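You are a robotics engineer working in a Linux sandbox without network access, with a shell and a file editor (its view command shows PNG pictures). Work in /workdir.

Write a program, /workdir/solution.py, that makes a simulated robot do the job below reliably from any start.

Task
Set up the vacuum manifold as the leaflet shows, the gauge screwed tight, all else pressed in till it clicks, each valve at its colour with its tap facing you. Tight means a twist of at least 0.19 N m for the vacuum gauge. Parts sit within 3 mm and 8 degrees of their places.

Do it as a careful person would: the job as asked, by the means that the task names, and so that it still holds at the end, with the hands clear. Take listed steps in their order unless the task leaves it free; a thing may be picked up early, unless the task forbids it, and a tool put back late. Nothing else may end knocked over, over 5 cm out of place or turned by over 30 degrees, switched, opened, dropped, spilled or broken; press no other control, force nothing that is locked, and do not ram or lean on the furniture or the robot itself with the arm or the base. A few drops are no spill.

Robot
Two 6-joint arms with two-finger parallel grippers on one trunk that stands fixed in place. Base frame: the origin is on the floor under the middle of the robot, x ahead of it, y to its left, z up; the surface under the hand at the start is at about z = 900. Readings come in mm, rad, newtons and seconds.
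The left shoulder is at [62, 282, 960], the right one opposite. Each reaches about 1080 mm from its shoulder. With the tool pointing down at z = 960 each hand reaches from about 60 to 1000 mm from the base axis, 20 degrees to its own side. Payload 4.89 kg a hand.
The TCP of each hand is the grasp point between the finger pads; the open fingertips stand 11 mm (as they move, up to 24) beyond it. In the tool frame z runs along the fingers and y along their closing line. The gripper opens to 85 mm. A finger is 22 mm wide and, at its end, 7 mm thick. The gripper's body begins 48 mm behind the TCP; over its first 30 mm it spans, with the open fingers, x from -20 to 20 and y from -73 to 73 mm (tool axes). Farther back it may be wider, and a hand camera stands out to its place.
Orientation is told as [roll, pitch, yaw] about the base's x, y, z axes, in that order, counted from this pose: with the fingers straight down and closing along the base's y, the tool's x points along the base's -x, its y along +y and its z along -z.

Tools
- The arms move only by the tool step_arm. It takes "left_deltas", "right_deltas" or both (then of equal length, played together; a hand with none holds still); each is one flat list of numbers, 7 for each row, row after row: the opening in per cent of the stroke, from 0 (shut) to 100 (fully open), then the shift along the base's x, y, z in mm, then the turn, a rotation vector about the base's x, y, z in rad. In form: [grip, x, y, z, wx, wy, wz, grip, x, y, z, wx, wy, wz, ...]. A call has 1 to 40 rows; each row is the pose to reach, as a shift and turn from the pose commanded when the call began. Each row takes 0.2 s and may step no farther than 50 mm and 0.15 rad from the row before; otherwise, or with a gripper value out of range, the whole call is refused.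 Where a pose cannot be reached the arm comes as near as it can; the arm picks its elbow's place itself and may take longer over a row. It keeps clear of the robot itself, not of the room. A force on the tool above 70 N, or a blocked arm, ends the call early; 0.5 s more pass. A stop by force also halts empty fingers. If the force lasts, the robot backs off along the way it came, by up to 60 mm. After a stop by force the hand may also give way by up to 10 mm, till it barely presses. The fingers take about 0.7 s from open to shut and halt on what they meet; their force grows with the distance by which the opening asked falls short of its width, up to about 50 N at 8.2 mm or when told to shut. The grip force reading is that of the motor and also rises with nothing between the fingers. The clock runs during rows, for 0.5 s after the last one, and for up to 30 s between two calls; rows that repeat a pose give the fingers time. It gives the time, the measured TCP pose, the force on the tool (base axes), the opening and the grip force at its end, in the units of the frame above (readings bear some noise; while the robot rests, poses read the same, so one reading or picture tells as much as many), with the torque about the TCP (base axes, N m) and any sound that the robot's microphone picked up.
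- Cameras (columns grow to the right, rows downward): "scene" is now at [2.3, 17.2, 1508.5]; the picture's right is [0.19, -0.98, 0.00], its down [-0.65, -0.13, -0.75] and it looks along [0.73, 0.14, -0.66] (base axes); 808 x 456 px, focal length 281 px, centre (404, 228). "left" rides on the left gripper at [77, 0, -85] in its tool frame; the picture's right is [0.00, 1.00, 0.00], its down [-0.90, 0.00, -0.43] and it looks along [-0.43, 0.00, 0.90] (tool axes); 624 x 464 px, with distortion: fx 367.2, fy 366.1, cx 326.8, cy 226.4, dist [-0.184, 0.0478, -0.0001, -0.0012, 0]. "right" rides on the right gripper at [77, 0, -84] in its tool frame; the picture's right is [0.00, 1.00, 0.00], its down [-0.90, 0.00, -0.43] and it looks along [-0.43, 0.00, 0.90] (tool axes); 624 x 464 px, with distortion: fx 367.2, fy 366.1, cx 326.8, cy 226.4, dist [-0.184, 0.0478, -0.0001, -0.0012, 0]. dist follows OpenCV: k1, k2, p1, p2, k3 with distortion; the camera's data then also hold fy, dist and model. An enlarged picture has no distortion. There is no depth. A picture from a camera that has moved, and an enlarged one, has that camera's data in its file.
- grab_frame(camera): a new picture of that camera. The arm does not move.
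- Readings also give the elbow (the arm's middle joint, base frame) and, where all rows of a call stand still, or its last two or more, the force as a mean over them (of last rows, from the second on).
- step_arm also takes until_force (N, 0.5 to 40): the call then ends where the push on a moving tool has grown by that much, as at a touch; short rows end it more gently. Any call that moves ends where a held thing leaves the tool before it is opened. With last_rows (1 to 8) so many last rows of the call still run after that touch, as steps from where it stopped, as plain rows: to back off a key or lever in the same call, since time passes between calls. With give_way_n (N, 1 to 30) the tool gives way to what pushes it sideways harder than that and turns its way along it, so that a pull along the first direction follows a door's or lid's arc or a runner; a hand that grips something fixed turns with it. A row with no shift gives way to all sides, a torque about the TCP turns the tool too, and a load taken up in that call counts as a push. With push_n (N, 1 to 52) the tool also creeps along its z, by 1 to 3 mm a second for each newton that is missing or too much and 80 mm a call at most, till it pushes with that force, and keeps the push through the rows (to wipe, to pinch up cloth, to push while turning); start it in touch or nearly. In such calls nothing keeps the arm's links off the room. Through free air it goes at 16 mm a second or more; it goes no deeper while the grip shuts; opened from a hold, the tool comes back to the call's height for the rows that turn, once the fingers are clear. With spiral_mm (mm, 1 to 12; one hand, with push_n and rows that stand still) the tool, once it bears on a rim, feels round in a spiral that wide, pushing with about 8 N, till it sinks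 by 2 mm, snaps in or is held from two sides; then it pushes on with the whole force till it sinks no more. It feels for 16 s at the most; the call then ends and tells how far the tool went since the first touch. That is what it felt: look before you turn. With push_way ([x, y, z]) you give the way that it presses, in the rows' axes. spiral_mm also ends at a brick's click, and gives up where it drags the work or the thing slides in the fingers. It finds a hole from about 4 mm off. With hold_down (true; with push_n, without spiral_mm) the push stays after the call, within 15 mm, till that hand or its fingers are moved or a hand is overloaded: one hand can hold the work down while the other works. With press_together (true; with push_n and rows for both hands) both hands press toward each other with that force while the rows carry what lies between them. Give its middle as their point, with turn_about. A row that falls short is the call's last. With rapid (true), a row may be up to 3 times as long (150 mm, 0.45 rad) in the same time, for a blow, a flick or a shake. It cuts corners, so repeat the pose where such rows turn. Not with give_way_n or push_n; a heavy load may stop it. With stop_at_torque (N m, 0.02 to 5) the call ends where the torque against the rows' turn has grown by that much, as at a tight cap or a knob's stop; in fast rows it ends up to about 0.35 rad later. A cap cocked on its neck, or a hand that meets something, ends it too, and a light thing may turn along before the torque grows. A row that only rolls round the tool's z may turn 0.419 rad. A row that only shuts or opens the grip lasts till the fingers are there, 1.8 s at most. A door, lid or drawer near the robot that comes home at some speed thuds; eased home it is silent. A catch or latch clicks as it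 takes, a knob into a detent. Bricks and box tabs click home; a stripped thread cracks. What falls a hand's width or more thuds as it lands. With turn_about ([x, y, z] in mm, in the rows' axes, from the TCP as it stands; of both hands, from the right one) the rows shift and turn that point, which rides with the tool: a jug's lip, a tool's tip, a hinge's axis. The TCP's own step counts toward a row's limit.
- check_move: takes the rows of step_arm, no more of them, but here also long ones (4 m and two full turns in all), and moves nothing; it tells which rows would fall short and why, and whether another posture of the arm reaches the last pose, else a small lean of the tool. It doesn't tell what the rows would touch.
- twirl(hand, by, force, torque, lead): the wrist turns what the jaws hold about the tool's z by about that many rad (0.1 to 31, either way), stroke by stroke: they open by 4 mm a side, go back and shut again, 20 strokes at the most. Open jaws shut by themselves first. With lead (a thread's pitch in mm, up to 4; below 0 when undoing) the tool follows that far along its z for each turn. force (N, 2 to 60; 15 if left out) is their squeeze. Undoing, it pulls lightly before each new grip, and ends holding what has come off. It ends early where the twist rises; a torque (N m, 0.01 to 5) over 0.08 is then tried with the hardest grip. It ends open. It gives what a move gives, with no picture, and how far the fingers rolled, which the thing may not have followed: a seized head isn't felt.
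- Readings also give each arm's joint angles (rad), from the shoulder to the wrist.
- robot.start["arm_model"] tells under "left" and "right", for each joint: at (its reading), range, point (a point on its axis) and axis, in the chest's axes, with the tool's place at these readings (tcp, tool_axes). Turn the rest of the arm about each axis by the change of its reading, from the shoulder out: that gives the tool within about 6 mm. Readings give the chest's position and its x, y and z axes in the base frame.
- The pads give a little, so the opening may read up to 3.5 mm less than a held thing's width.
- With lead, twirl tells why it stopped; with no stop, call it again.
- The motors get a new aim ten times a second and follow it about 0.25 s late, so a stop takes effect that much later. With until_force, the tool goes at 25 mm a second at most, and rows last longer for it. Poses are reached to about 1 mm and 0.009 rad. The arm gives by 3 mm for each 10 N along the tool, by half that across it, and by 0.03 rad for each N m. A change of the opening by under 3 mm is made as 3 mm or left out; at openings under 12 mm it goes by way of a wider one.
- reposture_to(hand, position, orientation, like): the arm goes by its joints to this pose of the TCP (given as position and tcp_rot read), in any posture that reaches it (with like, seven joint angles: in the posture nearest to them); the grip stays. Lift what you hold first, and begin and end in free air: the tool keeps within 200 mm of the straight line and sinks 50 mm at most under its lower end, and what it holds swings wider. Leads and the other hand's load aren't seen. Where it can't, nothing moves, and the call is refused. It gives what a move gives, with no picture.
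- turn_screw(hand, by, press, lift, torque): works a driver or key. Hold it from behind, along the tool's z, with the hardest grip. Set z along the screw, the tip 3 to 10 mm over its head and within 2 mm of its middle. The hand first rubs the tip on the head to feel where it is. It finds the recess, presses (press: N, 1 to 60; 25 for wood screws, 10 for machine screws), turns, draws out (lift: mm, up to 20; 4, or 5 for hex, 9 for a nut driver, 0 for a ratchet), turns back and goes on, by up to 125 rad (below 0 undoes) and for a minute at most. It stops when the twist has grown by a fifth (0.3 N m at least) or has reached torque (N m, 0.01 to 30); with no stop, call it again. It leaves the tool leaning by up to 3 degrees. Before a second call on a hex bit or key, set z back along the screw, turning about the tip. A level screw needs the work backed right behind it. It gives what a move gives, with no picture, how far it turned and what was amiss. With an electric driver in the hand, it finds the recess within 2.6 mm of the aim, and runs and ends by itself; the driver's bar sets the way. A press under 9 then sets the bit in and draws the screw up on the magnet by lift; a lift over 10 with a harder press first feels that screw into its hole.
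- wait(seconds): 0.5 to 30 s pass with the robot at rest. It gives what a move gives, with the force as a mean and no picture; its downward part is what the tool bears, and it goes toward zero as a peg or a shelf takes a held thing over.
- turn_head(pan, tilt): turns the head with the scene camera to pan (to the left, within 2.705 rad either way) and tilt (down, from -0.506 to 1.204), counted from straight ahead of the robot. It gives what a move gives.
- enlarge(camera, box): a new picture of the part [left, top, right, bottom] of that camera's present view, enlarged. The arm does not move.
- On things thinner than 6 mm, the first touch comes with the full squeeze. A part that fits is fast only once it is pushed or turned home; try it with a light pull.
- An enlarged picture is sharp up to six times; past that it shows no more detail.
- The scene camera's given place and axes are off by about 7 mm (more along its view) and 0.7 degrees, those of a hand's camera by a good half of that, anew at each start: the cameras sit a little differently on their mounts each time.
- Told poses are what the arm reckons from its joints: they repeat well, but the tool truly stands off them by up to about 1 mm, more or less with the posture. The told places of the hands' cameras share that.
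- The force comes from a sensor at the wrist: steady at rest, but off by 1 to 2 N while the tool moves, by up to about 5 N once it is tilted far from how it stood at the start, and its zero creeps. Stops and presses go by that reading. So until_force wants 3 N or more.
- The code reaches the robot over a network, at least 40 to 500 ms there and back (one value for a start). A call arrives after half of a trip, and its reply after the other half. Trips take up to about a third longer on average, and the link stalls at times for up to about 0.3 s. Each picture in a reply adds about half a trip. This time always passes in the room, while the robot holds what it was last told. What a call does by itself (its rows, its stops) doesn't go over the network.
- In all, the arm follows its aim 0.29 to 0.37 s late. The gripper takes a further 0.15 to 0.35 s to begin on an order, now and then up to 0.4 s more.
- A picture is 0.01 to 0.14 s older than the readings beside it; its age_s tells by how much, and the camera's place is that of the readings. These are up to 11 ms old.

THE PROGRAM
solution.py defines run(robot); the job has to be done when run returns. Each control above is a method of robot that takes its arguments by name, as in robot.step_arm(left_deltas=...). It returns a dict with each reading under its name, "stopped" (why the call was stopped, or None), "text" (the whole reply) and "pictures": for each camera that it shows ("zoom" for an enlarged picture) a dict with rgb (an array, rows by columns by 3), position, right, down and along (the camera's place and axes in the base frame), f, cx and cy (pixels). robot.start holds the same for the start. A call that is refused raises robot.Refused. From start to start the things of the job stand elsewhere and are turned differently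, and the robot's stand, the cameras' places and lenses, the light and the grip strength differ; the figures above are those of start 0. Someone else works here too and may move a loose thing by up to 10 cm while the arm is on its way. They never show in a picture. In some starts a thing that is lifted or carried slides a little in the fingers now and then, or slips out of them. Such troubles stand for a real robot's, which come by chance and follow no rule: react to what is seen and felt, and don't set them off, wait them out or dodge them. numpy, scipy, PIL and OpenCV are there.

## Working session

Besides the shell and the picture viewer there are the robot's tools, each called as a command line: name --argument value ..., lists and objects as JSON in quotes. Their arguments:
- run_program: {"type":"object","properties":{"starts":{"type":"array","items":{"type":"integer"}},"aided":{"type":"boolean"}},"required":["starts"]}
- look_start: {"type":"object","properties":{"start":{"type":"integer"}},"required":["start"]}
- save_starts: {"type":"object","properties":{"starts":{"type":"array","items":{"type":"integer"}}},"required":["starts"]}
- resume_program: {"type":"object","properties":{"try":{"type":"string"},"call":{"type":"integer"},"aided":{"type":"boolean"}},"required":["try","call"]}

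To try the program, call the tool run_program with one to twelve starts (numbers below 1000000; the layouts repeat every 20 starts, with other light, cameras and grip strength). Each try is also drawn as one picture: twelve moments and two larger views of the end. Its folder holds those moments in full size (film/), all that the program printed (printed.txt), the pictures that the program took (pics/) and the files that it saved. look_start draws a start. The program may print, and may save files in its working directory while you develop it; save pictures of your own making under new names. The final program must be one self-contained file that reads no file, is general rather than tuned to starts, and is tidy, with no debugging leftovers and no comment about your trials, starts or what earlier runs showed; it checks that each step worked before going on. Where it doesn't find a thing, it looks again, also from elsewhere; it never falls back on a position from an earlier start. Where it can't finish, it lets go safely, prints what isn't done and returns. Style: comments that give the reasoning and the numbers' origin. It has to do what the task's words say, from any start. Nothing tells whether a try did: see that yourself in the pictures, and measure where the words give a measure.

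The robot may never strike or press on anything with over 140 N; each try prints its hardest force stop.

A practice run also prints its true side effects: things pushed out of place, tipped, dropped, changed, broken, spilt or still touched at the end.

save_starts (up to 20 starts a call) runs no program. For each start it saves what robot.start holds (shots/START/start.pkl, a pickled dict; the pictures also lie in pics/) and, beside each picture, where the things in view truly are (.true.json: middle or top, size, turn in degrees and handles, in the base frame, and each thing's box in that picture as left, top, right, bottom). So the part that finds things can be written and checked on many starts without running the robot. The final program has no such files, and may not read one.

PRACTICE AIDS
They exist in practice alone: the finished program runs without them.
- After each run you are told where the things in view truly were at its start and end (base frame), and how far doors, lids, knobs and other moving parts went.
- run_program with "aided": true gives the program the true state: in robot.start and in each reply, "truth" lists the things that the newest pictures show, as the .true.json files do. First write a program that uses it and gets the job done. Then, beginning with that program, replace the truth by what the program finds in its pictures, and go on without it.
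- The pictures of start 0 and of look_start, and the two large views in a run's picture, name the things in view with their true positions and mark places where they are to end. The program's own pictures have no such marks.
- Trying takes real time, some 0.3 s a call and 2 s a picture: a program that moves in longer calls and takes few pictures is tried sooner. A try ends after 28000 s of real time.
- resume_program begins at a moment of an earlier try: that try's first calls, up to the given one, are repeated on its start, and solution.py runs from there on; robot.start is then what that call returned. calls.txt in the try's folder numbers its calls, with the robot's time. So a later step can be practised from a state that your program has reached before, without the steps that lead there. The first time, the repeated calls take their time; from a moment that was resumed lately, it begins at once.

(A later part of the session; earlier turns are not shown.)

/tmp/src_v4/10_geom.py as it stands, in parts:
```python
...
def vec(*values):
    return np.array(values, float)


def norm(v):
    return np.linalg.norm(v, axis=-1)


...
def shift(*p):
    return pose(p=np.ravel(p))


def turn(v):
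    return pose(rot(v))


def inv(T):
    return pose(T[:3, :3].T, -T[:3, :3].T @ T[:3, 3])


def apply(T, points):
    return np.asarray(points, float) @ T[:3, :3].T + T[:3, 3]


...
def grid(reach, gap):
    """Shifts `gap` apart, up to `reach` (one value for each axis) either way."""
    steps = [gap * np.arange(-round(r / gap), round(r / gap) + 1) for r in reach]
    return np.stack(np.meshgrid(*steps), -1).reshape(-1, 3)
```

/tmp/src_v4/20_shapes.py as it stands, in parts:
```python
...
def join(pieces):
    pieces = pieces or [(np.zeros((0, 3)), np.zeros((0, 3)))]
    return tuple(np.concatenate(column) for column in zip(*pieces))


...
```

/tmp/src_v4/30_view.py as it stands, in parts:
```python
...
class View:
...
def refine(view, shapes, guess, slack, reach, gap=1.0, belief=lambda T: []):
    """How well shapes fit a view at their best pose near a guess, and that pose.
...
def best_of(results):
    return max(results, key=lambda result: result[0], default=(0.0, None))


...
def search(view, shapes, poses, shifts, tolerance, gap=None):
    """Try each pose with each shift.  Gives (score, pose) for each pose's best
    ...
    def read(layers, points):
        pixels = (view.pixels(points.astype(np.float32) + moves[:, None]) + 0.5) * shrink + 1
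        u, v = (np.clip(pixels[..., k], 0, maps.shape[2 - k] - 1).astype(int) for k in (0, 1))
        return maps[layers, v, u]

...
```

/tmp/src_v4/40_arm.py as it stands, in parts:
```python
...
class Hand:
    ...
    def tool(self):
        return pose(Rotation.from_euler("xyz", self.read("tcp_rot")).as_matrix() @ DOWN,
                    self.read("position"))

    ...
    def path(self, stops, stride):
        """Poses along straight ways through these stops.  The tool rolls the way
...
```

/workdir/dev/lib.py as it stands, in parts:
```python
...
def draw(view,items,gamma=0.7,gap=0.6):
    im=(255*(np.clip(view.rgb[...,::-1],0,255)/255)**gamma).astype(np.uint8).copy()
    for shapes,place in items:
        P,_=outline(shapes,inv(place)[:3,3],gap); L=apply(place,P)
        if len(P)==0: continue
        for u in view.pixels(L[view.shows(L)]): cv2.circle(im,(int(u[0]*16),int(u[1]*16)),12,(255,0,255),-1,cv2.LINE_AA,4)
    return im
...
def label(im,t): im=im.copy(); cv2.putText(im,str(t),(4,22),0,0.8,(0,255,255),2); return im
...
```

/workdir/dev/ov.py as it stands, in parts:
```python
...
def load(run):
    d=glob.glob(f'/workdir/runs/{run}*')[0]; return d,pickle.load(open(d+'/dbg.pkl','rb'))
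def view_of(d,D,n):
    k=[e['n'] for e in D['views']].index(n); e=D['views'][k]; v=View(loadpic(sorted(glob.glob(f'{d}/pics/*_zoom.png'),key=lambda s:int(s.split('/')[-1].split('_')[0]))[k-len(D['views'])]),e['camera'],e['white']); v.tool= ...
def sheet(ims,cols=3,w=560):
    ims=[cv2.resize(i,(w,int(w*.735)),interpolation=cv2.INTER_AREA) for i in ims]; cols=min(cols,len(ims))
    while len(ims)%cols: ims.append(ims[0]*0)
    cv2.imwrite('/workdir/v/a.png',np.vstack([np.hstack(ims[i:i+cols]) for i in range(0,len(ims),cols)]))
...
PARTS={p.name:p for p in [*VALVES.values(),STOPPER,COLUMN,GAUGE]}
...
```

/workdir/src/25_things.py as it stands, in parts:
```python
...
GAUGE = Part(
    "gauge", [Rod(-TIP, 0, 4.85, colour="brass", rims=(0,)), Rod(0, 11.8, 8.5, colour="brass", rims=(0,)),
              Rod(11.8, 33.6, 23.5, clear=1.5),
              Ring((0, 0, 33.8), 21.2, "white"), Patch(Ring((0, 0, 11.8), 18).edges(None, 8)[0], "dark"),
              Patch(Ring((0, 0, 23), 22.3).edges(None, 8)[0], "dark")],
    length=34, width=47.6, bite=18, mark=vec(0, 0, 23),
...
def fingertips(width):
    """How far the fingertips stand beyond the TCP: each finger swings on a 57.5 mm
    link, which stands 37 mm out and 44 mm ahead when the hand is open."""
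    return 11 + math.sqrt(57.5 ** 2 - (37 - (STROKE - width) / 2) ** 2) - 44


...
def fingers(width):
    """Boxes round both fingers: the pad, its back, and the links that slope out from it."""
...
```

```bash
cd /workdir; grep -v "spot" runs/039_start79/log.txt | cut -c1-190 | sed -n '/STEP the gauge 0/,/STEP the stopper/p' | head -150
```

```text
 49   46.2 STEP the gauge 0 ['col[ 672 -190  942]t0', 'col[ 743 -240  942]t0', 'col[ 742 -190  942]t0', 'col[ 673 -240  942]t0', 'gau[ 708 -298  950]t0', 'sto[582 121 911]t90', 'yel[694 474 
 49   46.2 fit_part gauge 
 49   46.2  fetch gauge 
 49   46.2   seek gauge
 49   46.2   take_top gauge  
 49   46.2      grasp right c0.03 w47.6 lean0 yaw-15 [ 707.59 -298.08  975.36] 0.0s
 49   46.2    take right gauge  
 49   46.2       grasp right c0.03 w47.6 lean0 yaw-15 [ 707.59 -298.08  975.36] 0.0s
 54   80.9       fit fit_standing gauge 0.78 [ 707.04 -297.67  938.26] d [-0.6   0.38  0.46] [-0.1  0.4 -0. ]
 54   80.9       grasp right c0.00 w47.6 lean0 yaw-15 [ 707.23 -297.61  975.82] 0.0s
 58   89.8       shut right 47.5 43.5 [ 0.2  0.2 -0.3]
 59   92.2  line_up right 
 63   97.0     fit check_load gauge 0.49 [659.19 -52.69 981.23] d [-2.    0.89 -1.23] [ 1.   4.4 -0. ]
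 63   97.0     load w47.3 [ 2.   -0.08 38.67] axis [-0.08  0.   -1.  ] tap [-0.96  0.26  0.07]
 64   97.0     fit check_manifold None 0.88 [660.67  95.32 963.92] d [-0.73  0.32  0.34] [0.  0.  0.1]
 64   97.0    home [ 659.58  -53.51 1002.5 ]
 64   97.0  enter right  
 66  100.8     . step_arm right stopped in row 5 (right hand): touch; the commanded pose now lies on the ro [] [658.6, -53.2, 1011.1] [-1.1, 0.4, -0.3]
 69  105.6     . step_arm right stopped in row 7 (right hand): touch; the commanded pose now lies on the ro [] [658.1, -53.4, 1009.9] [0.1, 0.0, 0.7]
 72  110.2     . step_arm right stopped in row 5 (right hand): touch; the commanded pose now lies on the ro [] [661.2, -53.4, 1012.9] [0.1, 0.5, 0.2]
 75  114.7     . step_arm right stopped in row 5 (right hand): touch; the commanded pose now lies on the ro [] [660.1, -52.8, 1012.5] [0.3, 0.4, 0.3]
 78  119.4     . step_arm right stopped in row 6 (right hand): touch; the commanded pose now lies on the ro [] [659.3, -54.5, 1011.7] [-1.0, 0.9, -1.3]
 81  123.8     . step_arm right stopped in row 5 (right hand): touch; the commanded pose now lies on the ro [] [662.2, -54.1, 1012.9] [-0.4, 0.8, 0.1]
 84  128.3     . step_arm right stopped in row 5 (right hand): touch; the commanded pose now lies on the ro [] [661.7, -51.1, 1013.2] [0.0, -0.6, -0.2]
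 87  132.9     . step_arm right stopped in row 6 (right hand): touch; the commanded pose now lies on the ro [] [658.4, -51.8, 1011.5] [0.5, -0.5, 0.5]
 90  137.6     . step_arm right stopped in row 6 (right hand): touch; the commanded pose now lies on the ro [] [658.1, -52.9, 1009.9] [0.6, -0.6, -1.2]
 93  142.5     . step_arm right stopped in row 6 (right hand): touch; the commanded pose now lies on the ro [] [657.8, -53.6, 1010.5] [2.8, 2.8, -1.9]
 96  147.1     . step_arm right stopped in row 5 (right hand): touch; the commanded pose now lies on the ro [] [659.7, -58.0, 1013.6] [-0.1, -0.1, 0.1]
 97  148.6   !! the gauge didn't go into its hole
With the gauge: the gauge didn't go into its hole.
 97  148.6 STEP the gauge 1 ['col[ 672 -190  942]t0', 'col[ 743 -240  942]t0', 'col[ 742 -190  942]t0', 'col[ 673 -240  942]t0', 'sto[582 121 911]t90', 'yel[694 474 919]t90', 'gre[744 480 91
 97  148.6 recover gauge 
 98  149.8    shut right 47.3 42.5 [ 0.  -0.1 -1.2]
 98  149.8  find_manifold left
104  158.1     fit locate None 0.78 [661.39  94.85 963.19] d [-0.09 -0.15  0.51] [0.1 0.  0.1]
104  158.1  find_rack
110  166.5     fit locate rack 0.72 [ 707.44 -239.2   903.76] d [ 0.08 -0.03 -0.46] [0.1 0.2 0. ]
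110  166.5     fit fit_standing column 0.32 [ 672.53 -189.11  916.56] d [0.3  0.17 0.07] [ 0.1 -0.1  0. ]
110  166.5     fit <genexpr> column 0.29 [ 670.96 -186.1   916.73] d [ 0.03 -0.93  0.02] [-0.9 -0.1  0.1]
110  166.5     fit <genexpr> column 0.29 [ 669.03 -186.59  916.68] d [-0.03 -0.34 -0.02] [-0.3 -0.2  0.1]
110  166.5     fit <genexpr> column 0.32 [ 667.82 -189.42  916.91] d [-0.16 -1.28  0.2 ] [-1.  -0.2  0.7]
110  166.5     fit <genexpr> column 0.31 [ 667.91 -190.87  916.84] d [-0.07 -0.56  0.13] [-0.4 -0.3  0.3]
110  166.5     fit <genexpr> column 0.31 [ 668.45 -190.96  916.84] d [-0.62  1.23  0.14] [ 1.2  0.2 -0.8]
110  166.5     fit <genexpr> column 0.28 [ 670.81 -192.63  916.79] d [-0.14  0.65  0.09] [ 0.7 -0.  -0.1]
110  166.5     fit <genexpr> column 0.30 [ 672.81 -191.91  916.8 ] d [-0.31  1.36  0.09] [1.3 0.3 0.1]
110  166.5     fit <genexpr> column 0.31 [ 674.81 -191.01  916.77] d [-0.19  1.17  0.06] [1.1 0.3 0.4]
110  166.5     fit <genexpr> column 0.32 [ 676.35 -190.2   916.74] d [0.27 0.1  0.03] [ 0.  -0.1  0. ]
110  166.5     fit <genexpr> column 0.31 [ 676.28 -188.53  916.77] d [ 0.19 -0.41  0.07] [-0.4 -0.  -0.3]
110  166.5     fit <genexpr> column 0.31 [ 675.24 -186.33  916.67] d [ 0.24 -0.08 -0.04] [-0.2 -0.1 -0.1]
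110  166.5     fit <genexpr> column 0.30 [ 673.28 -186.16  916.74] d [ 0.17 -0.99  0.03] [-1.  -0.1 -0.3]
110  166.5     fit <genexpr> column 0.24 [ 669.76 -181.35  917.06] d [-0.08 -0.21 -0.09] [-0.4 -0.   0.1]
110  166.5     fit <genexpr> column 0.26 [ 665.58 -185.23  917.18] d [-0.52 -1.92  0.03] [-1.6 -0.1  1.6]
110  166.5     fit <genexpr> column 0.27 [ 663.68 -187.06  917.14] d [-0.26  0.01 -0.01] [ 0.1 -0.3 -0.2]
110  166.5     fit <genexpr> column 0.27 [ 664.44 -191.93  917.16] d [ 0.49 -0.53  0.01] [-0.5 -0.2  0.8]
110  166.5     fit <genexpr> column 0.25 [ 666.31 -194.57  917.18] d [0.18 0.58 0.04] [ 0.4  0.  -0.4]
110  166.5     fit <genexpr> column 0.21 [ 669.41 -196.09  917.13] d [-0.47  1.22 -0.02] [ 0.9  0.3 -0.9]
110  166.5     fit <genexpr> column 0.23 [ 674.51 -196.67  917.16] d [0.29 0.63 0.01] [0.4 0.1 0. ]
110  166.5     fit <genexpr> column 0.27 [ 678.47 -194.78  917.16] d [0.51 0.34 0.01] [ 0.1 -0.1  0.2]
110  166.5     fit <genexpr> column 0.33 [ 679.86 -188.69  917.13] d [-0.27  2.68 -0.01] [2.  0.6 2.9]
110  166.5     fit <genexpr> column 0.33 [ 681.02 -187.85  917.14] d [ 0.91 -0.81 -0.  ] [-0.7 -0.4 -1.3]
110  166.5     fit <genexpr> column 0.32 [ 678.71 -185.91  917.18] d [ 0.77 -2.63  0.03] [-2.3 -0.3 -2.9]
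110  166.5     fit <genexpr> column 0.26 [ 674.42 -181.12  917.1 ] d [ 0.24  0.   -0.05] [-0.2 -0.1 -0.2]
110  166.5     fit fit_standing column 0.18 [ 747.54 -218.41  917.06] d [1.23 0.72 0.03] [-0.5 -0.2 -0. ]
110  166.5     fit fit_standing column 0.34 [ 672.5  -239.37  916.58] d [ 0.15 -0.09  0.09] [-0.1 -0.  -0. ]
110  166.5     fit <genexpr> column 0.32 [ 670.19 -238.36  916.78] d [-0.8  -3.1   0.05] [-2.9  0.5  1. ]
110  166.5     fit <genexpr> column 0.33 [ 668.57 -238.01  916.77] d [-0.54 -1.65  0.05] [-1.5  0.2  0.9]
110  166.5     fit <genexpr> column 0.32 [ 667.97 -238.14  916.7 ] d [-0.06  0.09 -0.03] [ 0.  -0.2 -0.1]
110  166.5     fit <genexpr> column 0.33 [ 667.77 -239.3   916.8 ] d [-0.26  1.11  0.08] [ 0.9 -0.1 -0.6]
110  166.5     fit <genexpr> column 0.32 [ 668.9  -239.51  916.88] d [-0.22  2.78  0.16] [ 2.4 -0.1 -1.2]
110  166.5     fit <genexpr> column 0.28 [ 670.99 -242.36  916.68] d [-0.02  1.02 -0.05] [ 1.  -0.1 -0.1]
110  166.5     fit <genexpr> column 0.29 [ 673.27 -242.27  916.65] d [ 0.09  1.1  -0.07] [ 1.1 -0.   0.2]
110  166.5     fit <genexpr> column 0.32 [ 675.5  -240.41  916.68] d [ 0.44  1.87 -0.05] [ 1.7 -0.2  1.1]
110  166.5     fit <genexpr> column 0.32 [ 676.06 -240.3   916.7 ] d [-0.08  0.1  -0.02] [0.1 0.3 0. ]
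110  166.5     fit <genexpr> column 0.32 [ 676.04 -239.36  916.67] d [-0.09 -1.13 -0.05] [-1.   0.3 -0.7]
110  166.5     fit <genexpr> column 0.31 [ 675.04 -237.35  916.79] d [-0.01 -1.    0.06] [-0.9  0.1 -0.5]
110  166.5     fit <genexpr> column 0.29 [ 672.85 -236.57  916.78] d [-0.32 -1.31  0.06] [-1.3  0.2 -0.1]
110  166.5     fit <genexpr> column 0.22 [ 669.65 -231.34  917.21] d [-0.25 -0.11  0.05] [-0.4 -0.   0.1]
110  166.5     fit <genexpr> column 0.26 [ 665.52 -234.25  917.21] d [-0.63 -0.84  0.05] [-1.  -0.   1.1]
110  166.5     fit <genexpr> column 0.31 [ 663.69 -237.13  917.17] d [-0.31  0.04  0.01] [-0.1 -0.3  0.1]
110  166.5     fit <genexpr> column 0.30 [ 663.78 -239.06  917.2 ] d [-0.22  2.44  0.03] [ 1.8 -0.5 -2.5]
110  166.5     fit <genexpr> column 0.26 [ 665.63 -243.63  917.18] d [-0.55  1.62  0.02] [ 1.4 -0.1 -1.4]
110  166.5     fit <genexpr> column 0.22 [ 669.69 -247.31  917.09] d [-0.24  0.09 -0.08] [ 0.2 -0.  -0.1]
110  166.5     fit <genexpr> column 0.22 [ 674.36 -246.9   917.11] d [ 0.09  0.5  -0.05] [ 0.4 -0.   0.2]
110  166.5     fit <genexpr> column 0.30 [ 678.66 -242.12  917.15] d [ 0.65  3.11 -0.01] [ 2.6 -0.1  3.1]
110  166.5     fit <genexpr> column 0.32 [ 680.68 -241.59  917.09] d [ 0.5  -0.12 -0.08] [-0. -0. -0.]
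110  166.5     fit <genexpr> column 0.32 [ 680.52 -239.46  917.02] d [ 0.35 -2.33 -0.14] [-1.8  0.1 -2.6]
110  166.5     fit <genexpr> column 0.27 [ 678.15 -234.14  917.24] d [ 0.16 -0.75  0.08] [-0.7  0.1 -0.6]
110  166.5     fit <genexpr> column 0.23 [ 674.04 -231.68  917.22] d [-0.2  -0.46  0.06] [-0.7  0.2 -0. ]
110  166.5     fit fit_standing column 0.13 [ 735.05 -236.39  916.89] d [-0.3  -0.23 -0.01] [-0.1 -0.1 -0. ]
110  166.5     fit fit_standing column 0.12 [ 745.74 -259.47  917.01] d [ 0.35  0.66 -0.01] [0.  0.1 0. ]
110  166.5     fit fit_standing gauge 0.14 [ 726.25 -231.65  937.72] d [ 0.05  0.52 -0.17] [-0.3  0.7 -0. ]
110  166.5     fit fit_standing gauge 0.10 [ 738.67 -177.06  938.11] d [0.58 0.07 0.07] [0.2 0.3 0. ]
110  166.5     fit fit_standing gauge 0.12 [ 743.9  -245.58  938.1 ] d [-0.3  -0.45  0.07] [-0.2  0.1 -0. ]
110  166.5     fit fit_standing gauge 0.11 [ 661.34 -251.8   937.44] d [ 0.1  -0.52 -0.04] [-0.2  0.2 -0. ]
110  166.5     fit fit_standing gauge 0.08 [ 727.66 -202.48  937.84] d [ 0.53  0.69 -0.06] [0.1 0.4 0. ]
110  166.5     fit fit_standing gauge 0.08 [ 661.62 -286.57  937.51] d [ 0.34 -0.29  0.03] [ 0. -0.  0.]
110  166.5     fit fit_standing gauge 0.11 [ 661.35 -206.58  937.57] d [ 0.22 -0.29  0.08] [0.3 0.2 0. ]
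110  166.5     fit <genexpr> column 0.25 [ 673.49 -241.09  925.93] d [-2.35 -0.47 -0.35] [-0.2  3.  -0.4]
110  166.5     fit <genexpr> column 0.24 [ 672.46 -239.56  917.21] d [-1.17  2.35  0.1 ] [1.2 1.5 0.2]
110  166.5     fit <genexpr> column 0.16 [ 677.58 -244.76  922.21] d [2.26 0.11 0.44] [-0.2 -2.6  0.4]
110  166.5     fit <genexpr> column 0.22 [ 675.8  -189.36  920.05] d [ 0.06  0.06 -0.24] [-0.7  0.3 -0.2]
110  166.5     fit <genexpr> column 0.17 [ 677.76 -195.3   927.81] d [ 3.35 -3.04  3.02] [-3.5 -2.9 -1.3]
110  166.5     fit <genexpr> column 0.17 [ 675.8  -194.43  932.19] d [ 0.78 -1.15 -0.18] [-0.9 -0.8 -0.3]
110  166.5     fit <genexpr> column 0.16 [ 745.98 -234.24  921.1 ] d [0.67 0.78 0.35] [ 0.4 -0.8 -0. ]
110  166.5     fit <genexpr> column 0.11 [ 741.49 -237.51  920.17] d [-0.8  -0.58 -0.55] [-1.3  0.6  0.2]
110  166.5     fit <genexpr> column 0.14 [ 739.67 -232.77  923.23] d [-1.1  -0.53 -0.6 ] [0.2 0.  0. ]
110  166.5     fit <genexpr> column 0.13 [ 743.12 -189.45  922.99] d [-1.38  0.5  -0.88] [ 0.2  1.3 -0.4]
110  166.5     fit <genexpr> column 0.10 [ 743.61 -187.57  928.38] d [-0.57  0.06  0.03] [1.2 2.  0.7]
110  166.5     fit <genexpr> column 0.12 [ 741.16 -190.04  923.92] d [-0.73  0.76  0.06] [ 1.  -0.4  0.4]
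110  166.5  find_holder
116  176.8     fit locate holder 0.92 [707.82 359.67 903.32] d [ 0.23 -0.19 -0.57] [-0.   0.4  0. ]
125  176.8 fit_part gauge 
125  176.8  line_up right 
131  196.4     fit check_load gauge 0.50 [660.82 -54.25 981.57] d [-0.03  0.05 -0.33] [0.1 0.8 0. ]
131  196.4     load w47.3 [ 2.22 -0.04 38.75] axis [-0.09  0.   -1.  ] tap [-0.96  0.26  0.09]
132  196.4     fit check_manifold None 0.84 [660.25  95.15 964.01] d [-1.14  0.3   0.83] [0.  0.1 0.2]
132  196.4    home [ 658.63  -53.86 1002.86]
132  196.4  enter right  
134  200.4     . step_arm right stopped in row 6 (right hand): touch; the commanded pose now lies on the ro [] [658.2, -53.4, 1011.7] [-1.2, 0.1, -0.6]
137  205.1     . step_arm right stopped in row 6 (right hand): touch; the commanded pose now lies on the ro [] [657.1, -54.5, 1010.2] [-0.6, 0.3, 0.3]
140  209.7     . step_arm right stopped in row 5 (right hand): touch; the commanded pose now lies on the ro [] [660.6, -53.6, 1013.0] [0.6, -0.1, -0.2]
143  214.2     . step_arm right stopped in row 5 (right hand): touch; the commanded pose now lies on the ro [] [657.6, -52.8, 1011.6] [-0.6, -0.4, -0.8]
146  218.8     . step_arm right stopped in row 5 (right hand): touch; the commanded pose now lies on the ro [] [659.2, -55.4, 1013.0] [0.3, -0.1, 0.1]
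149  223.2     . step_arm right stopped in row 5 (right hand): touch; the commanded pose now lies on the ro [] [661.3, -53.8, 1012.9] [-0.4, -0.1, 0.1]
152  227.8     . step_arm right stopped in row 5 (right hand): touch; the commanded pose now lies on the ro [] [660.8, -50.6, 1013.3] [0.0, 0.4, 0.3]
155  232.6     . step_arm right stopped in row 7 (right hand): touch; the commanded pose now lies on the ro [] [656.9, -52.9, 1009.8] [0.7, -2.8, -1.5]
158  237.8     . step_arm right stopped in row 8 (right hand): touch; the commanded pose now lies on the ro [] [655.9, -53.4, 1010.1] [0.0, 0.1, -0.4]
161  242.5     . step_arm right stopped in row 5 (right hand): touch; the commanded pose now lies on the ro [] [656.4, -55.3, 1012.5] [-1.0, 2.7, 0.3]
164  246.9     . step_arm right stopped in row 5 (right hand): touch; the commanded pose now lies on the ro [] [661.0, -56.8, 1013.5] [-0.9, 0.1, 0.4]
165  248.3   !! the gauge didn't go into its hole
With the gauge: the gauge didn't go into its hole.
165  248.3 STEP the gauge 2 ['blu[617 444 911]t92', 'sto[582 121 911]t90', 'sto[810  43 911]t90', 'gre[744 480 918]t89', 'yel[694 474 919]t90', 'red[786 387 911]t91']
165  248.3 recover gauge 
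166  249.5    shut right 47.3 42.9 [-0.2  0.4 -0.9]
166  249.5  find_manifold left
172  257.8     fit locate None 0.77 [660.79  95.44 963.32] d [-0.15 -0.19  0.39] [0.  0.  0.1]
172  257.8  find_rack
178  266.1     fit locate rack 0.73 [ 707.79 -239.07  903.66] d [-0.03  0.01 -0.35] [0.1 0.3 0.1]
178  266.1     fit fit_standing column 0.34 [ 672.75 -189.04  916.48] d [0.1  0.11 0.07] [0.1 0.  0. ]
178  266.1     fit <genexpr> column 0.31 [ 671.33 -186.13  916.62] d [ 0.05 -1.   -0.01] [-1.  -0.1  0.1]
178  266.1     fit <genexpr> column 0.30 [ 669.35 -186.4   916.56] d [-0.05 -0.18 -0.06] [-0.2 -0.1  0. ]
178  266.1     fit <genexpr> column 0.35 [ 668.28 -189.28  916.81] d [-0.03 -1.19  0.18] [-1.  -0.3  0.7]
178  266.1     fit <genexpr> column 0.34 [ 668.37 -190.64  916.73] d [ 0.05 -0.37  0.1 ] [-0.2 -0.4  0.3]
178  266.1     fit <genexpr> column 0.34 [ 668.8  -190.78  916.75] d [-0.61  1.37  0.12] [ 1.3  0.2 -0.9]
178  266.1     fit <genexpr> column 0.30 [ 671.12 -192.48  916.73] d [-0.17  0.76  0.1 ] [ 0.8 -0.  -0.2]
178  266.1     fit <genexpr> column 0.31 [ 673.03 -191.73  916.72] d [-0.43  1.5   0.09] [1.4 0.3 0. ]
178  266.1     fit <genexpr> column 0.32 [ 675.02 -190.85  916.69] d [-0.32  1.29  0.06] [1.2 0.4 0.5]
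178  266.1     fit <genexpr> column 0.33 [ 676.61 -190.09  916.66] d [0.19 0.16 0.04] [0.1 0.  0.1]
178  266.1     fit <genexpr> column 0.34 [ 676.59 -188.44  916.68] d [ 0.17 -0.35  0.05] [-0.4  0.  -0.3]
178  266.1     fit <genexpr> column 0.33 [ 675.59 -186.05  916.59] d [ 0.26  0.15 -0.04] [ 0.  -0.1 -0. ]
```

```bash
cd /workdir && grep -h "  press " runs/039_start74/log.txt | cut -c1-200; grep -c "CANT\|SHORT" runs/039_start*/log.txt; grep -h "roll_out" runs/039_*/log.txt
```

```text
151  344.6     press stopper 2.1:8 2.0:14 1.9:20 1.8:28 0.8:32* 0.8:0
208  450.2     press stopper 2.2:8 2.1:13 2.0:19 0.9:25* 0.9:1
273  573.3     press red valve 7.8:7 6.8:12 5.6:17 5.1:22 4.5:28 3.6:34 -0.1:3*! -0.1:4
333  689.6     press yellow valve 8.0:8 8.0:14 7.9:20 2.4:18 0.2:20* 0.2:1
391  802.1     press green valve 6.2:4 5.7:11 4.6:15 0.7:14* 0.4:21 0.5:-0
418  841.2     press blue valve 6.9:6 6.0:12 5.1:16 4.6:22 3.7:27 3.6:31 -0.6:1*! -0.6:1
444  882.6     press column 0.8:7 -0.2:10* -0.3:15 -0.3:22 -0.3:3
467  917.0     press column 0.7:5 0.5:12 -0.3:16* -0.3:22 -0.3:1
491  952.0     press column 1.3:8 1.1:13 0.1:17* -0.0:24 0.1:1
515  987.2     press column 0.6:8 -0.4:12* -0.5:17 -0.5:24 -0.5:0
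runs/039_start100/log.txt:0
runs/039_start74/log.txt:0
runs/039_start75/log.txt:0
runs/039_start76/log.txt:0
runs/039_start77/log.txt:0
runs/039_start78/log.txt:0
runs/039_start79/log.txt:0
runs/039_start80/log.txt:0
```

```bash
cd /workdir && grep -v "spot\|<genexpr>\|fit_standing" runs/039_start79/log.txt | cut -c1-170 | sed -n '/STEP the gauge 2/,/STEP the stopper/p' | head -70; for d in runs/039_start*; do grep -m1 -A12 "line_up right" $d/log.txt | grep "check_load\|home\|entered" | cut -c1-140 | tr '\n' '|' | sed 's/  */ /g'; echo; done; python3 dev/ov.py 039_start79 63 131 039_start78 $(grep -m1 "check_load gauge" runs/039_start78/log.txt | awk '{print $1}') 039_start79 64
```

```text
165  248.3 STEP the gauge 2 ['blu[617 444 911]t92', 'sto[582 121 911]t90', 'sto[810  43 911]t90', 'gre[744 480 918]t89', 'yel[694 474 919]t90', 'red[786 387 911]t91']
165  248.3 recover gauge 
166  249.5    shut right 47.3 42.9 [-0.2  0.4 -0.9]
166  249.5  find_manifold left
172  257.8     fit locate None 0.77 [660.79  95.44 963.32] d [-0.15 -0.19  0.39] [0.  0.  0.1]
172  257.8  find_rack
178  266.1     fit locate rack 0.73 [ 707.79 -239.07  903.66] d [-0.03  0.01 -0.35] [0.1 0.3 0.1]
178  266.1  find_holder
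184  276.8     fit locate holder 0.91 [707.83 359.81 903.3 ] d [ 0.28 -0.15 -0.67] [0.  0.5 0. ]
196  276.8  lay_down right
202  316.1     . step_arm right stopped in row 13 (right hand): touch; the commanded pose now lies on the r [] [464.2, 16.7, 933.8] [-3.1, -0.5, -1.7]
207  323.3 fit_part gauge 
207  323.3  fetch gauge 
207  323.3   seek gauge
207  323.3   take_top gauge  
207  323.3      grasp right c0.08 w47.6 lean49 yaw134 [480.81   0.93 933.87] 0.0s
207  323.3    take right gauge  
207  323.3       grasp right c0.08 w47.6 lean49 yaw134 [480.81   0.93 933.87] 0.0s
211  333.3       grasp right c0.00 w47.6 lean49 yaw135 [480.91   0.85 934.2 ] 0.0s
215  344.7       shut right 47.3 42.7 [-1.5 -0.4 -1.6]
216  347.1  line_up right 
220  351.9     fit check_load gauge 0.67 [659.73 -52.45 981.57] d [-0.31  0.77 -0.46] [0.2 0.4 0. ]
220  351.9     load w47.3 [-0.01 -0.04 37.82] axis [ 0.01 -0.   -1.  ] tap [ 0.26  0.97 -0.  ]
221  351.9     fit check_manifold None 0.52 [660.6   96.85 963.39] d [-0.19  1.41  0.07] [-0. -0. -0.]
221  351.9    home [ 658.92  -52.08 1001.17]
221  351.9  enter right  
223  356.2     . step_arm right stopped in row 7 (right hand): touch; the commanded pose now lies on the ro [] [659.7, -52.7, 1006.6] [0.0, 0.3, 0.8]
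223  356.2    entered [ 0.78 -0.62  5.43] [0.  0.3 0.8]
223  356.2  screw_tight right
226  453.5     . twirl right the twist at the wrist rose to the torque asked for [] [657.5, -52.7, 1007.1] [-0.6, 0.1, -0.3]
226  453.5   nip_up right
227  456.0      shut right 47.5 43.4 [-0.3  0.3 -0.6]
251  485.6     twist 0.94 [ 657.4  -52.7 1007.2]
252  487.6 sits_wrong right gauge 
253  487.6    fit check_manifold manifold 0.82 [659.2   95.52 964.83] d [-1.4  -1.33  1.44] [-0.4 -0.  -0.4]
254  487.6 STEP the stopper in port 3 0 ['sto[810  43 911]t90', 'sto[582 121 911]t90', 'red[786 387 911]t91', 'blu[617 444 911]t91', 'yel[694 474 919]t90', 'gre[744 480 9
 63 114.4 fit check_load gauge 0.65 [612.28 -3.56 983.54] d [ 0.6 -0.31 -0.04] [-0.3 -0.3 -0. ]| 64 114.4 home [ 611. -4.09 1000.87]| 66 120.6 entered [ 0.4 -0.01 4.53] [-0.3 -0.2 1.2]|
 60 89.5 fit check_load gauge 0.71 [711.3 -54.12 982.06] d [ 0.41 0.34 -0.2 ] [ 0.3 -0.1 -0. ]| 61 89.5 home [ 710.74 -54.16 1001.11]| 63 93.9 entered [-0.04 0.06 4.99] [-0.1 -0.6 0.8]|
 63 98.1 fit check_load gauge 0.70 [762.31 -3.7 983.78] d [0.74 0.56 0.11] [ 0.1 -0.4 -0. ]| 64 98.1 home [ 761.13 -3.73 1001.81]| 66 102.8 entered [0.07 0.03 4.79] [-0.3 0.2 1.1]|
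 64 118.3 fit check_load gauge 0.69 [660.9 -54.35 983.3 ] d [0.46 0.04 0.1 ] [ 0.3 -0.4 -0. ]| 65 118.3 home [ 660.9 -53.27 1000.94]| 67 124.5 entered [ 0.2 -0.13 4.76] [-0.6 0. 0.5]|
 61 88.1 fit check_load gauge 0.69 [610.65 -54.1 982.89] d [ 0.09 -0.35 0.11] [-0.3 -0.2 -0. ]| 62 88.1 home [ 611.61 -53.8 1001. ]| 64 92.4 entered [ 0.09 -0.2 4.4 ] [0.5 0. 1.2]|
 63 107.6 fit check_load gauge 0.67 [711.03 -53.57 982.33] d [ 0.28 0.01 -0.18] [ 0.1 -0.3 -0. ]| 64 107.6 home [ 710.81 -53.78 1001.89]| 66 113.0 entered [-0.31 0.08 4.81] [-0.5 0.3 1.3]|
 63 97.0 fit check_load gauge 0.49 [659.19 -52.69 981.23] d [-2. 0.89 -1.23] [ 1. 4.4 -0. ]| 64 97.0 home [ 659.58 -53.51 1002.5 ]|
 63 86.2 fit check_load gauge 0.72 [611.35 -3.53 983.28] d [ 0.51 -0.05 -0.36] [-0.2 -0.3 -0. ]| 64 86.2 home [ 610.67 -3.9 1001.85]| 66 90.2 entered [ 0.43 -0.1 4.65] [-0.1 0. 0.5]|
```

View /workdir/v/a.png

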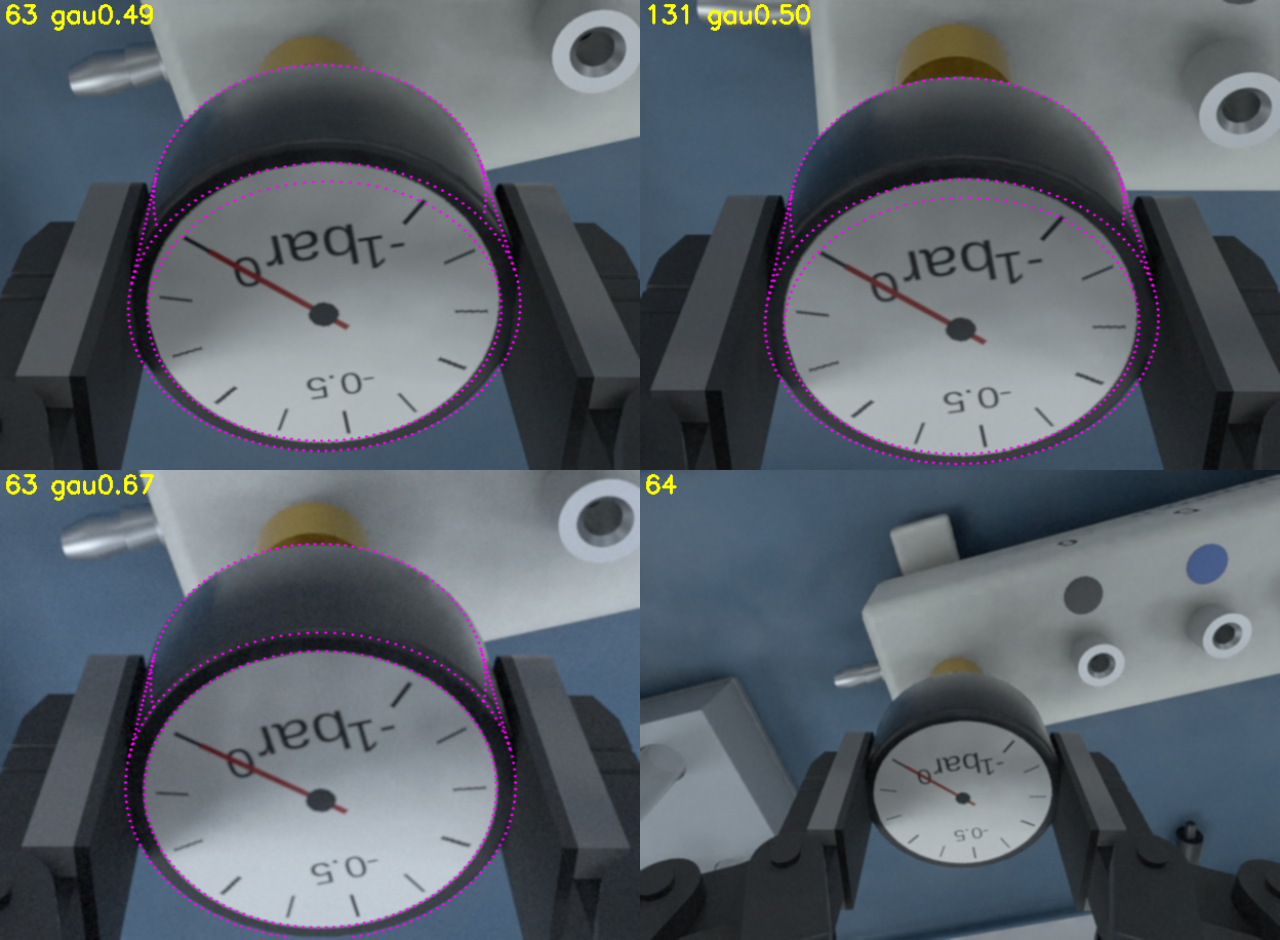

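```bash
cd /workdir && grep -h "twist [0-9]" runs/03*/log.txt runs/02[4-9]*/log.txt | awk '{print $4}' | sort -n | tr '\n' ' '; echo; sed -n '/^def refine/,/^def /p' src/30_view.py; sed -n '/^def fit(/,/^def /p' src/30_view.py; cat > dev/t_load.py <<'E'
# refit all logged load checks from other reaches
__name__='x'
exec(open('/workdir/dev/ov.py').read())
for d in sorted(sum((glob.glob('/workdir/runs/'+p+'*') for p in sys.argv[1:]),[])):
    if not os.path.exists(d+'/dbg.pkl') or not glob.glob(d+'/pics/*_zoom.png'): continue
    D=pickle.load(open(d+'/dbg.pkl','rb')); out=[]
    for f in D['fits']:
        if f['who']!='check_load': continue
        v=view_of(d,D,f['n']); v.screens=[(v.tool,fingers(max(v.e['width']-1.2,0)))]; tool=v.tool; part=PARTS[f['name']]
        R=[refine(v,part.shapes,f['guess'],vec(2,2,2,.05,.05,.05),r,gap=.6,belief=lambda T: apply(inv(tool) @ T, (0 * Z, 30 * Z))[:, 1] / 0.3) for r in (3,1.5)]
        dd=norm(apply(R[0][1],-9*Z)-apply(R[1][1],-9*Z))
        if dd>0.7 or R[0][0]<.5: out.append(f"{f['n']}:{f['name'][:3]} {R[0][0]:.2f}/{R[1][0]:.2f} d{dd:.1f}")
    print(d.split('/')[-1],*out,sep=' | ')
E
timeout 560 python3 dev/t_load.py 039
```

```text
0.45 0.45 0.45 0.45 0.45 0.47 0.48 0.49 0.5 0.51 0.51 0.52 0.53 0.53 0.54 0.54 0.55 0.55 0.57 0.6 0.61 0.61 0.62 0.62 0.63 0.64 0.67 0.74 0.86 0.87 0.94 
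def refine(view, shapes, guess, slack, reach, gap=1.0, belief=lambda T: []):
    """How well shapes fit a view at their best pose near a guess, and that pose.
    `slack` is how far off the guess may be: three shifts and three turns.
    `belief` gives more that is known of a pose, in standard deviations."""
    x, scores = fit([(view, shapes, lambda x: inv(view.camera) @ nudged(guess, x))], np.zeros(6),
                    lambda x: np.r_[x / slack, belief(nudged(guess, x))],
                    np.geomspace(reach, 0.5, 7), gap)
    return scores[0], nudged(guess, x)


def best_of(results):
def fit(sights, start, prior, reaches, gap=1.2):
    """Adjust parameters till the models' edges lie on the pictures' edges.

    sights: (view, shapes, function from parameters to pose in the camera's frame).
    prior: function from parameters to residuals in standard deviations.
    Gives the parameters and, for each sight, the share of edges that match."""
    x, tiny = np.array(start, float), 1e-4
    for reach in reaches:
        trials = [x] + list(x + tiny * np.eye(len(x)))
        columns, weights, tolerances = [], [], []
        for view, shapes, place in sights:
            match = match_edges(view, shapes, place(x), reach, gap)
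            if match:
                points, normals, found, strength, scale = match
                columns.append([((view.pixels(apply(place(t), points)) - found) * normals).sum(1)
                                * scale for t in trials])
                # Errors of neighbouring edge points aren't independent; 0.15 mm plus
                # half a pixel each gives the priors their due.
                weights.append(strength / (0.15 + 0.5 * scale) ** 2)
                tolerances.append(np.full(len(points), max(0.3 * reach, 0.6 * scale)))
        if not columns:
            break
        errors, weight, tolerance = (np.concatenate(v, -1) for v in (columns, weights, tolerances))
        beliefs = np.array([prior(t) for t in trials])
        J, K = (errors[1:] - errors[0]).T / tiny, (beliefs[1:] - beliefs[0]).T / tiny
        change = np.zeros(len(x))
        for _ in range(4):  # reweighting drops the edges that belong to something else
            w = weight / (1 + ((errors[0] + J @ change) / tolerance) ** 2) ** 2
            change = -np.linalg.solve(J.T @ (J * w[:, None]) + K.T @ K + 1e-3 * np.eye(len(x)),
                                      J.T @ (w * errors[0]) + K.T @ beliefs[0])
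        x = x + change
    return x, [agreement(view, shapes, place(x), gap) for view, shapes, place in sights]


def agreement(view, shapes, place, gap=1.2):
039_start100 | 109:sto 0.50/0.53 d1.0 | 170:sto 0.55/0.53 d1.0
039_start74
039_start75 | 467:col 0.45/0.45 d0.0
039_start76 | 577:col 0.45/0.39 d2.5
039_start77
039_start78 | 130:sto 0.61/0.27 d3.7
039_start79 | 63:gau 0.49/0.36 d2.6 | 131:gau 0.50/0.49 d0.1
039_start80 | 212:sto 0.50/0.50 d0.0
```

```bash
cd /workdir && grep "cal " runs/039_start79/log.txt | head -2; cat > /tmp/t.py <<'E'
__name__='x'
exec(open('/workdir/dev/ov.py').read())
d,D=load('039_start79')
f=[f for f in D['fits'] if f['who']=='check_load'][0]
v=view_of(d,D,f['n']); tool=v.tool; v.screens=[(v.tool,fingers(max(v.e['width']-1.2,0)))]; part=GAUGE
ims=[label(draw(v,[(part.shapes,inv(v.camera)@f['guess'])],gap=1),'guess')]
res=[]
g=inv(tool)@f['guess']
for dx in (-3,0,3):
  for dz in (-3,0,3):
    for t in (-.1,0,.1):
      G=tool@shift(dx,0,dz+15)@turn(t*Y)@shift(0,0,-15)@g
      s,T=refine(v,part.shapes,G,vec(2,2,2,.05,.05,.05),3,gap=.6,belief=lambda T: apply(inv(tool) @ T, (0 * Z, 30 * Z))[:, 1] / 0.3)
      res.append((s,T,(dx,dz,t)))
res.sort(key=lambda e:-e[0])
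print(g[:3,3],g[:3,2])
for s,T,k in res[:8]: L=inv(tool)@T; print(round(s,2),k,L[:3,3],L[:3,2])
ims.append(label(draw(v,[(part.shapes,inv(v.camera)@res[0][1])],gap=1),'best'))
sheet(ims,2,640)
E
python3 /tmp/t.py
```

```text
  6    7.5    cal 0.91 [-3.39  2.41  7.72] [-0.1   0.07 -0.16] [0. 0. 0.]
 15   18.4    cal 0.78 [-3.52  2.2   7.77] [-0.23  0.14 -0.16] [661.02  95.52 963.88]
[-0.23 -0.42 37.54] [ 0.  0. -1.]
0.73 (3, 0, 0) [-0.21 -0.01 39.91] [ 0.01 -0.   -1.  ]
0.72 (0, 3, 0) [-0.24 -0.01 39.93] [ 0.01 -0.   -1.  ]
0.72 (3, -3, -0.1) [-0.23 -0.02 39.92] [ 0.01 -0.   -1.  ]
0.72 (3, 0, 0.1) [-0.17 -0.01 39.89] [ 0.01 -0.   -1.  ]
0.72 (3, -3, 0) [-0.19 -0.01 39.9 ] [ 0.01 -0.   -1.  ]
0.72 (0, 0, -0.1) [-0.26 -0.02 39.93] [ 0.01 -0.   -1.  ]
0.72 (0, -3, -0.1) [-0.25 -0.02 39.93] [ 0.01 -0.   -1.  ]
0.72 (0, 3, -0.1) [-0.27 -0.01 39.94] [ 0.01 -0.   -1.  ]
```

View /workdir/v/a.png

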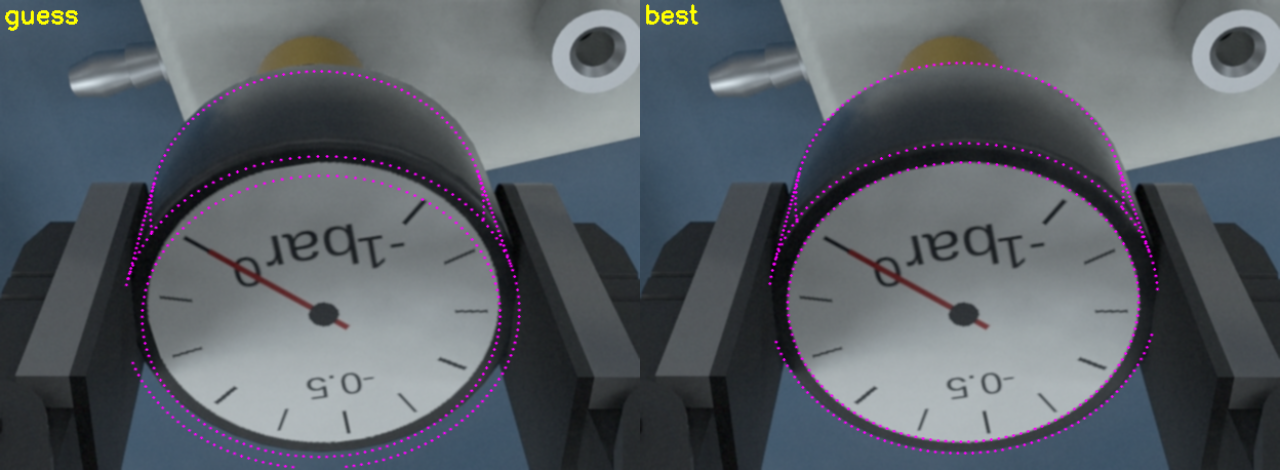

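```bash
cd /workdir && sed -n '/^def search/,/^def /p' src/30_view.py; sed -n '/^def grid/,/^def /p' src/*.py | head -12; cat > dev/t_load.py <<'E'
# refit all logged load checks with a search over slides
__name__='x'
exec(open('/workdir/dev/ov.py').read())
def work(d):
    D=pickle.load(open(d+'/dbg.pkl','rb')); out=[]; n=0
    for f in D['fits']:
        if f['who']!='check_load': continue
        v=view_of(d,D,f['n']); v.screens=[(v.tool,fingers(max(v.e['width']-1.2,0)))]; tool=v.tool; part=PARTS[f['name']]; guess=f['guess']
        def rf(G): return refine(v,part.shapes,G,vec(2,2,2,.05,.05,.05),3,gap=.6,belief=lambda T: apply(inv(tool) @ T, (0 * Z, 30 * Z))[:, 1] / 0.3)
        t0=time.time(); a=rf(guess); n+=1
        pads=tool@shift(0,0,fingertips(v.e['width'])-5)
        poses=[pads@turn(t*Y)@inv(pads)@guess for t in (0,-.12,.12,-.24,.24)]
        b=best_of(rf(T) for _,T in search(v,part.shapes,poses,grid((6,0,6),.8)@tool[:3,:3].T,.8)[:2])
        dd=inv(tool)[:3,:3]@(apply(b[1],-9*Z)-apply(a[1],-9*Z))
        if norm(dd)>0.9 and b[0]>a[0] or a[0]<.42: out.append(f"{f['n']}:{f['name'][:3]} {a[0]:.2f}/{b[0]:.2f} d{dd.round(1)}")
    return d.split('/')[-1]+f' ({n}) '+' | '.join(out)
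from multiprocessing import Pool
ds=[d for d in sorted(sum((glob.glob('/workdir/runs/'+p+'*') for p in sys.argv[1:]),[])) if os.path.exists(d+'/dbg.pkl') and glob.glob(d+'/pics/*_zoom.png')]
for r in Pool(4).imap(work,ds): print(r,flush=True)
E
nproc; OMP_NUM_THREADS=1 timeout 570 python3 dev/t_load.py 039 033 035 036
```

```text
def search(view, shapes, poses, shifts, tolerance, gap=None):
    """Try each pose with each shift.  Gives (score, pose) for each pose's best
    shift, best first.  Edges count when they are within about `tolerance` mm."""
    eye, gap = inv(view.camera), gap or 1.5 * tolerance
    depth = np.median([apply(eye, T[:3, 3])[2] for T in poses])
    shrink = min(1.0, depth / view.f / tolerance)
    small = cv2.resize(view.rgb, None, fx=shrink, fy=shrink, interpolation=cv2.INTER_AREA)
    colours = list(dict.fromkeys(shape.colour for shape in shapes if shape.colour))
    maps = list(edge_maps(small)) + [colour_map(small / view.white, c) for c in colours]
    maps = np.pad(np.array(maps), ((0, 0), (1, 1), (1, 1)))  # nothing counts outside the picture
    moves, ranked = (shifts @ eye[:3, :3].T).astype(np.float32), []

    def read(layers, points):
        pixels = (view.pixels(points.astype(np.float32) + moves[:, None]) + 0.5) * shrink + 1
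        u, v = (np.clip(pixels[..., k], 0, maps.shape[2 - k] - 1).astype(int) for k in (0, 1))
        return maps[layers, v, u]

    for T in poses:
        place = eye @ T
        points, tangents = outline(shapes, inv(place)[:3, 3], gap)
        seen = view.shows(apply(place, points), margin=-1e6)
        if seen.sum() < 6:
            continue
        points, tangents = apply(place, points[seen]), tangents[seen] @ place[:3, :3].T
        along = view.pixels(points + 0.1 * tangents) - view.pixels(points)
        directions = np.round(np.arctan2(along[:, 0], -along[:, 1]) * 8 / math.pi).astype(int) % 8
        paint = [read(8 + colours.index(c), p).mean(1) for c, p in painted(view, shapes, place, -1e6)]
        weights = shares(view.pixels(points) * depth / view.f, gap)
        score = read(directions, points) @ weights * (0.25 + 0.75 * np.mean(paint or [1], 0))
        ranked.append((float(score.max()), shift(shifts[score.argmax()]) @ T))
    return sorted(ranked, key=lambda entry: -entry[0])


def grid(reach, gap):
    """Shifts `gap` apart, up to `reach` (one value for each axis) either way."""
    steps = [gap * np.arange(-round(r / gap), round(r / gap) + 1) for r in reach]
    return np.stack(np.meshgrid(*steps), -1).reshape(-1, 3)
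# ---------------------------------------------------------------------------
# Shapes.  Each gives the edges that it shows to an eye (points and their
# tangents), and tells which lines of sight it blocks.  Those with a colour
# also have a `core`: points at which a picture should show that colour.
# ---------------------------------------------------------------------------
SKIN = 0.2  # solids are shrunk by this, so that they don't hide their own edges


2Traceback (most recent call last):
  File "/workdir/dev/t_load.py", line 19, in <module>
    for r in Pool(4).imap(work,ds): print(r,flush=True)
             ~~~~~~~~~~~~^^^^^^^^^
    raise value
    put(task)
    ~~~^^^^^^
    self._send_bytes(_ForkingPickler.dumps(obj))
                     ~~~~~~~~~~~~~~~~~~~~~^^^^^
    cls(buf, protocol).dump(obj)
    ~~~~~~~~~~~~~~~~~~~~~~~^^^^^
_pickle.PicklingError: Can't pickle <function work at 0x7ff861493740>: import of module 'x' failed
```

```bash
cd /workdir && sed -i 's/^for r in Pool(4).imap(work,ds)/for r in map(work,ds)/' dev/t_load.py && (OMP_NUM_THREADS=1 timeout 560 python3 dev/t_load.py 039 > /tmp/a.txt 2>&1 & OMP_NUM_THREADS=1 timeout 560 python3 dev/t_load.py 033 035 036 >/tmp/b.txt 2>&1; wait); cat /tmp/a.txt /tmp/b.txt
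```

```text
039_start100 (15) 109:sto 0.50/0.53 d[-0.2 -0.1 -0.9]
039_start74 (16) 
039_start75 (17) 
039_start76 (17) 577:col 0.45/0.63 d[ 0.9 -0.1 -3.2]
039_start77 (17) 
039_start78 (17) 
039_start79 (19) 63:gau 0.49/0.73 d[-2.9  0.1  1.2] | 131:gau 0.50/0.68 d[-3.1  0.1  1.3] | 360:sto 0.56/0.59 d[-0.8  0.1  0.7]
039_start80 (15) 
033_start62 (17) 
033_start68 (17) 
033_start69 (17) 
033_start70 (17) 414:col 0.47/0.64 d[ 0.3 -0.   2.1]
035_start10 (12) 
035_start13 (9) 174:sto 0.61/0.61 d[-0.1  0.   1.2]
035_start2 (12) 
035_start9 (13) 
036_start0 (16) 
036_start13 (16) 208:sto 0.58/0.61 d[0.  0.  1.1]
036_start15 (14) 
036_start6 (5) 169:sto 0.60/0.62 d[-0.3  0.3  1. ] | 229:sto 0.62/0.62 d[-0.2  0.1  1. ]
```

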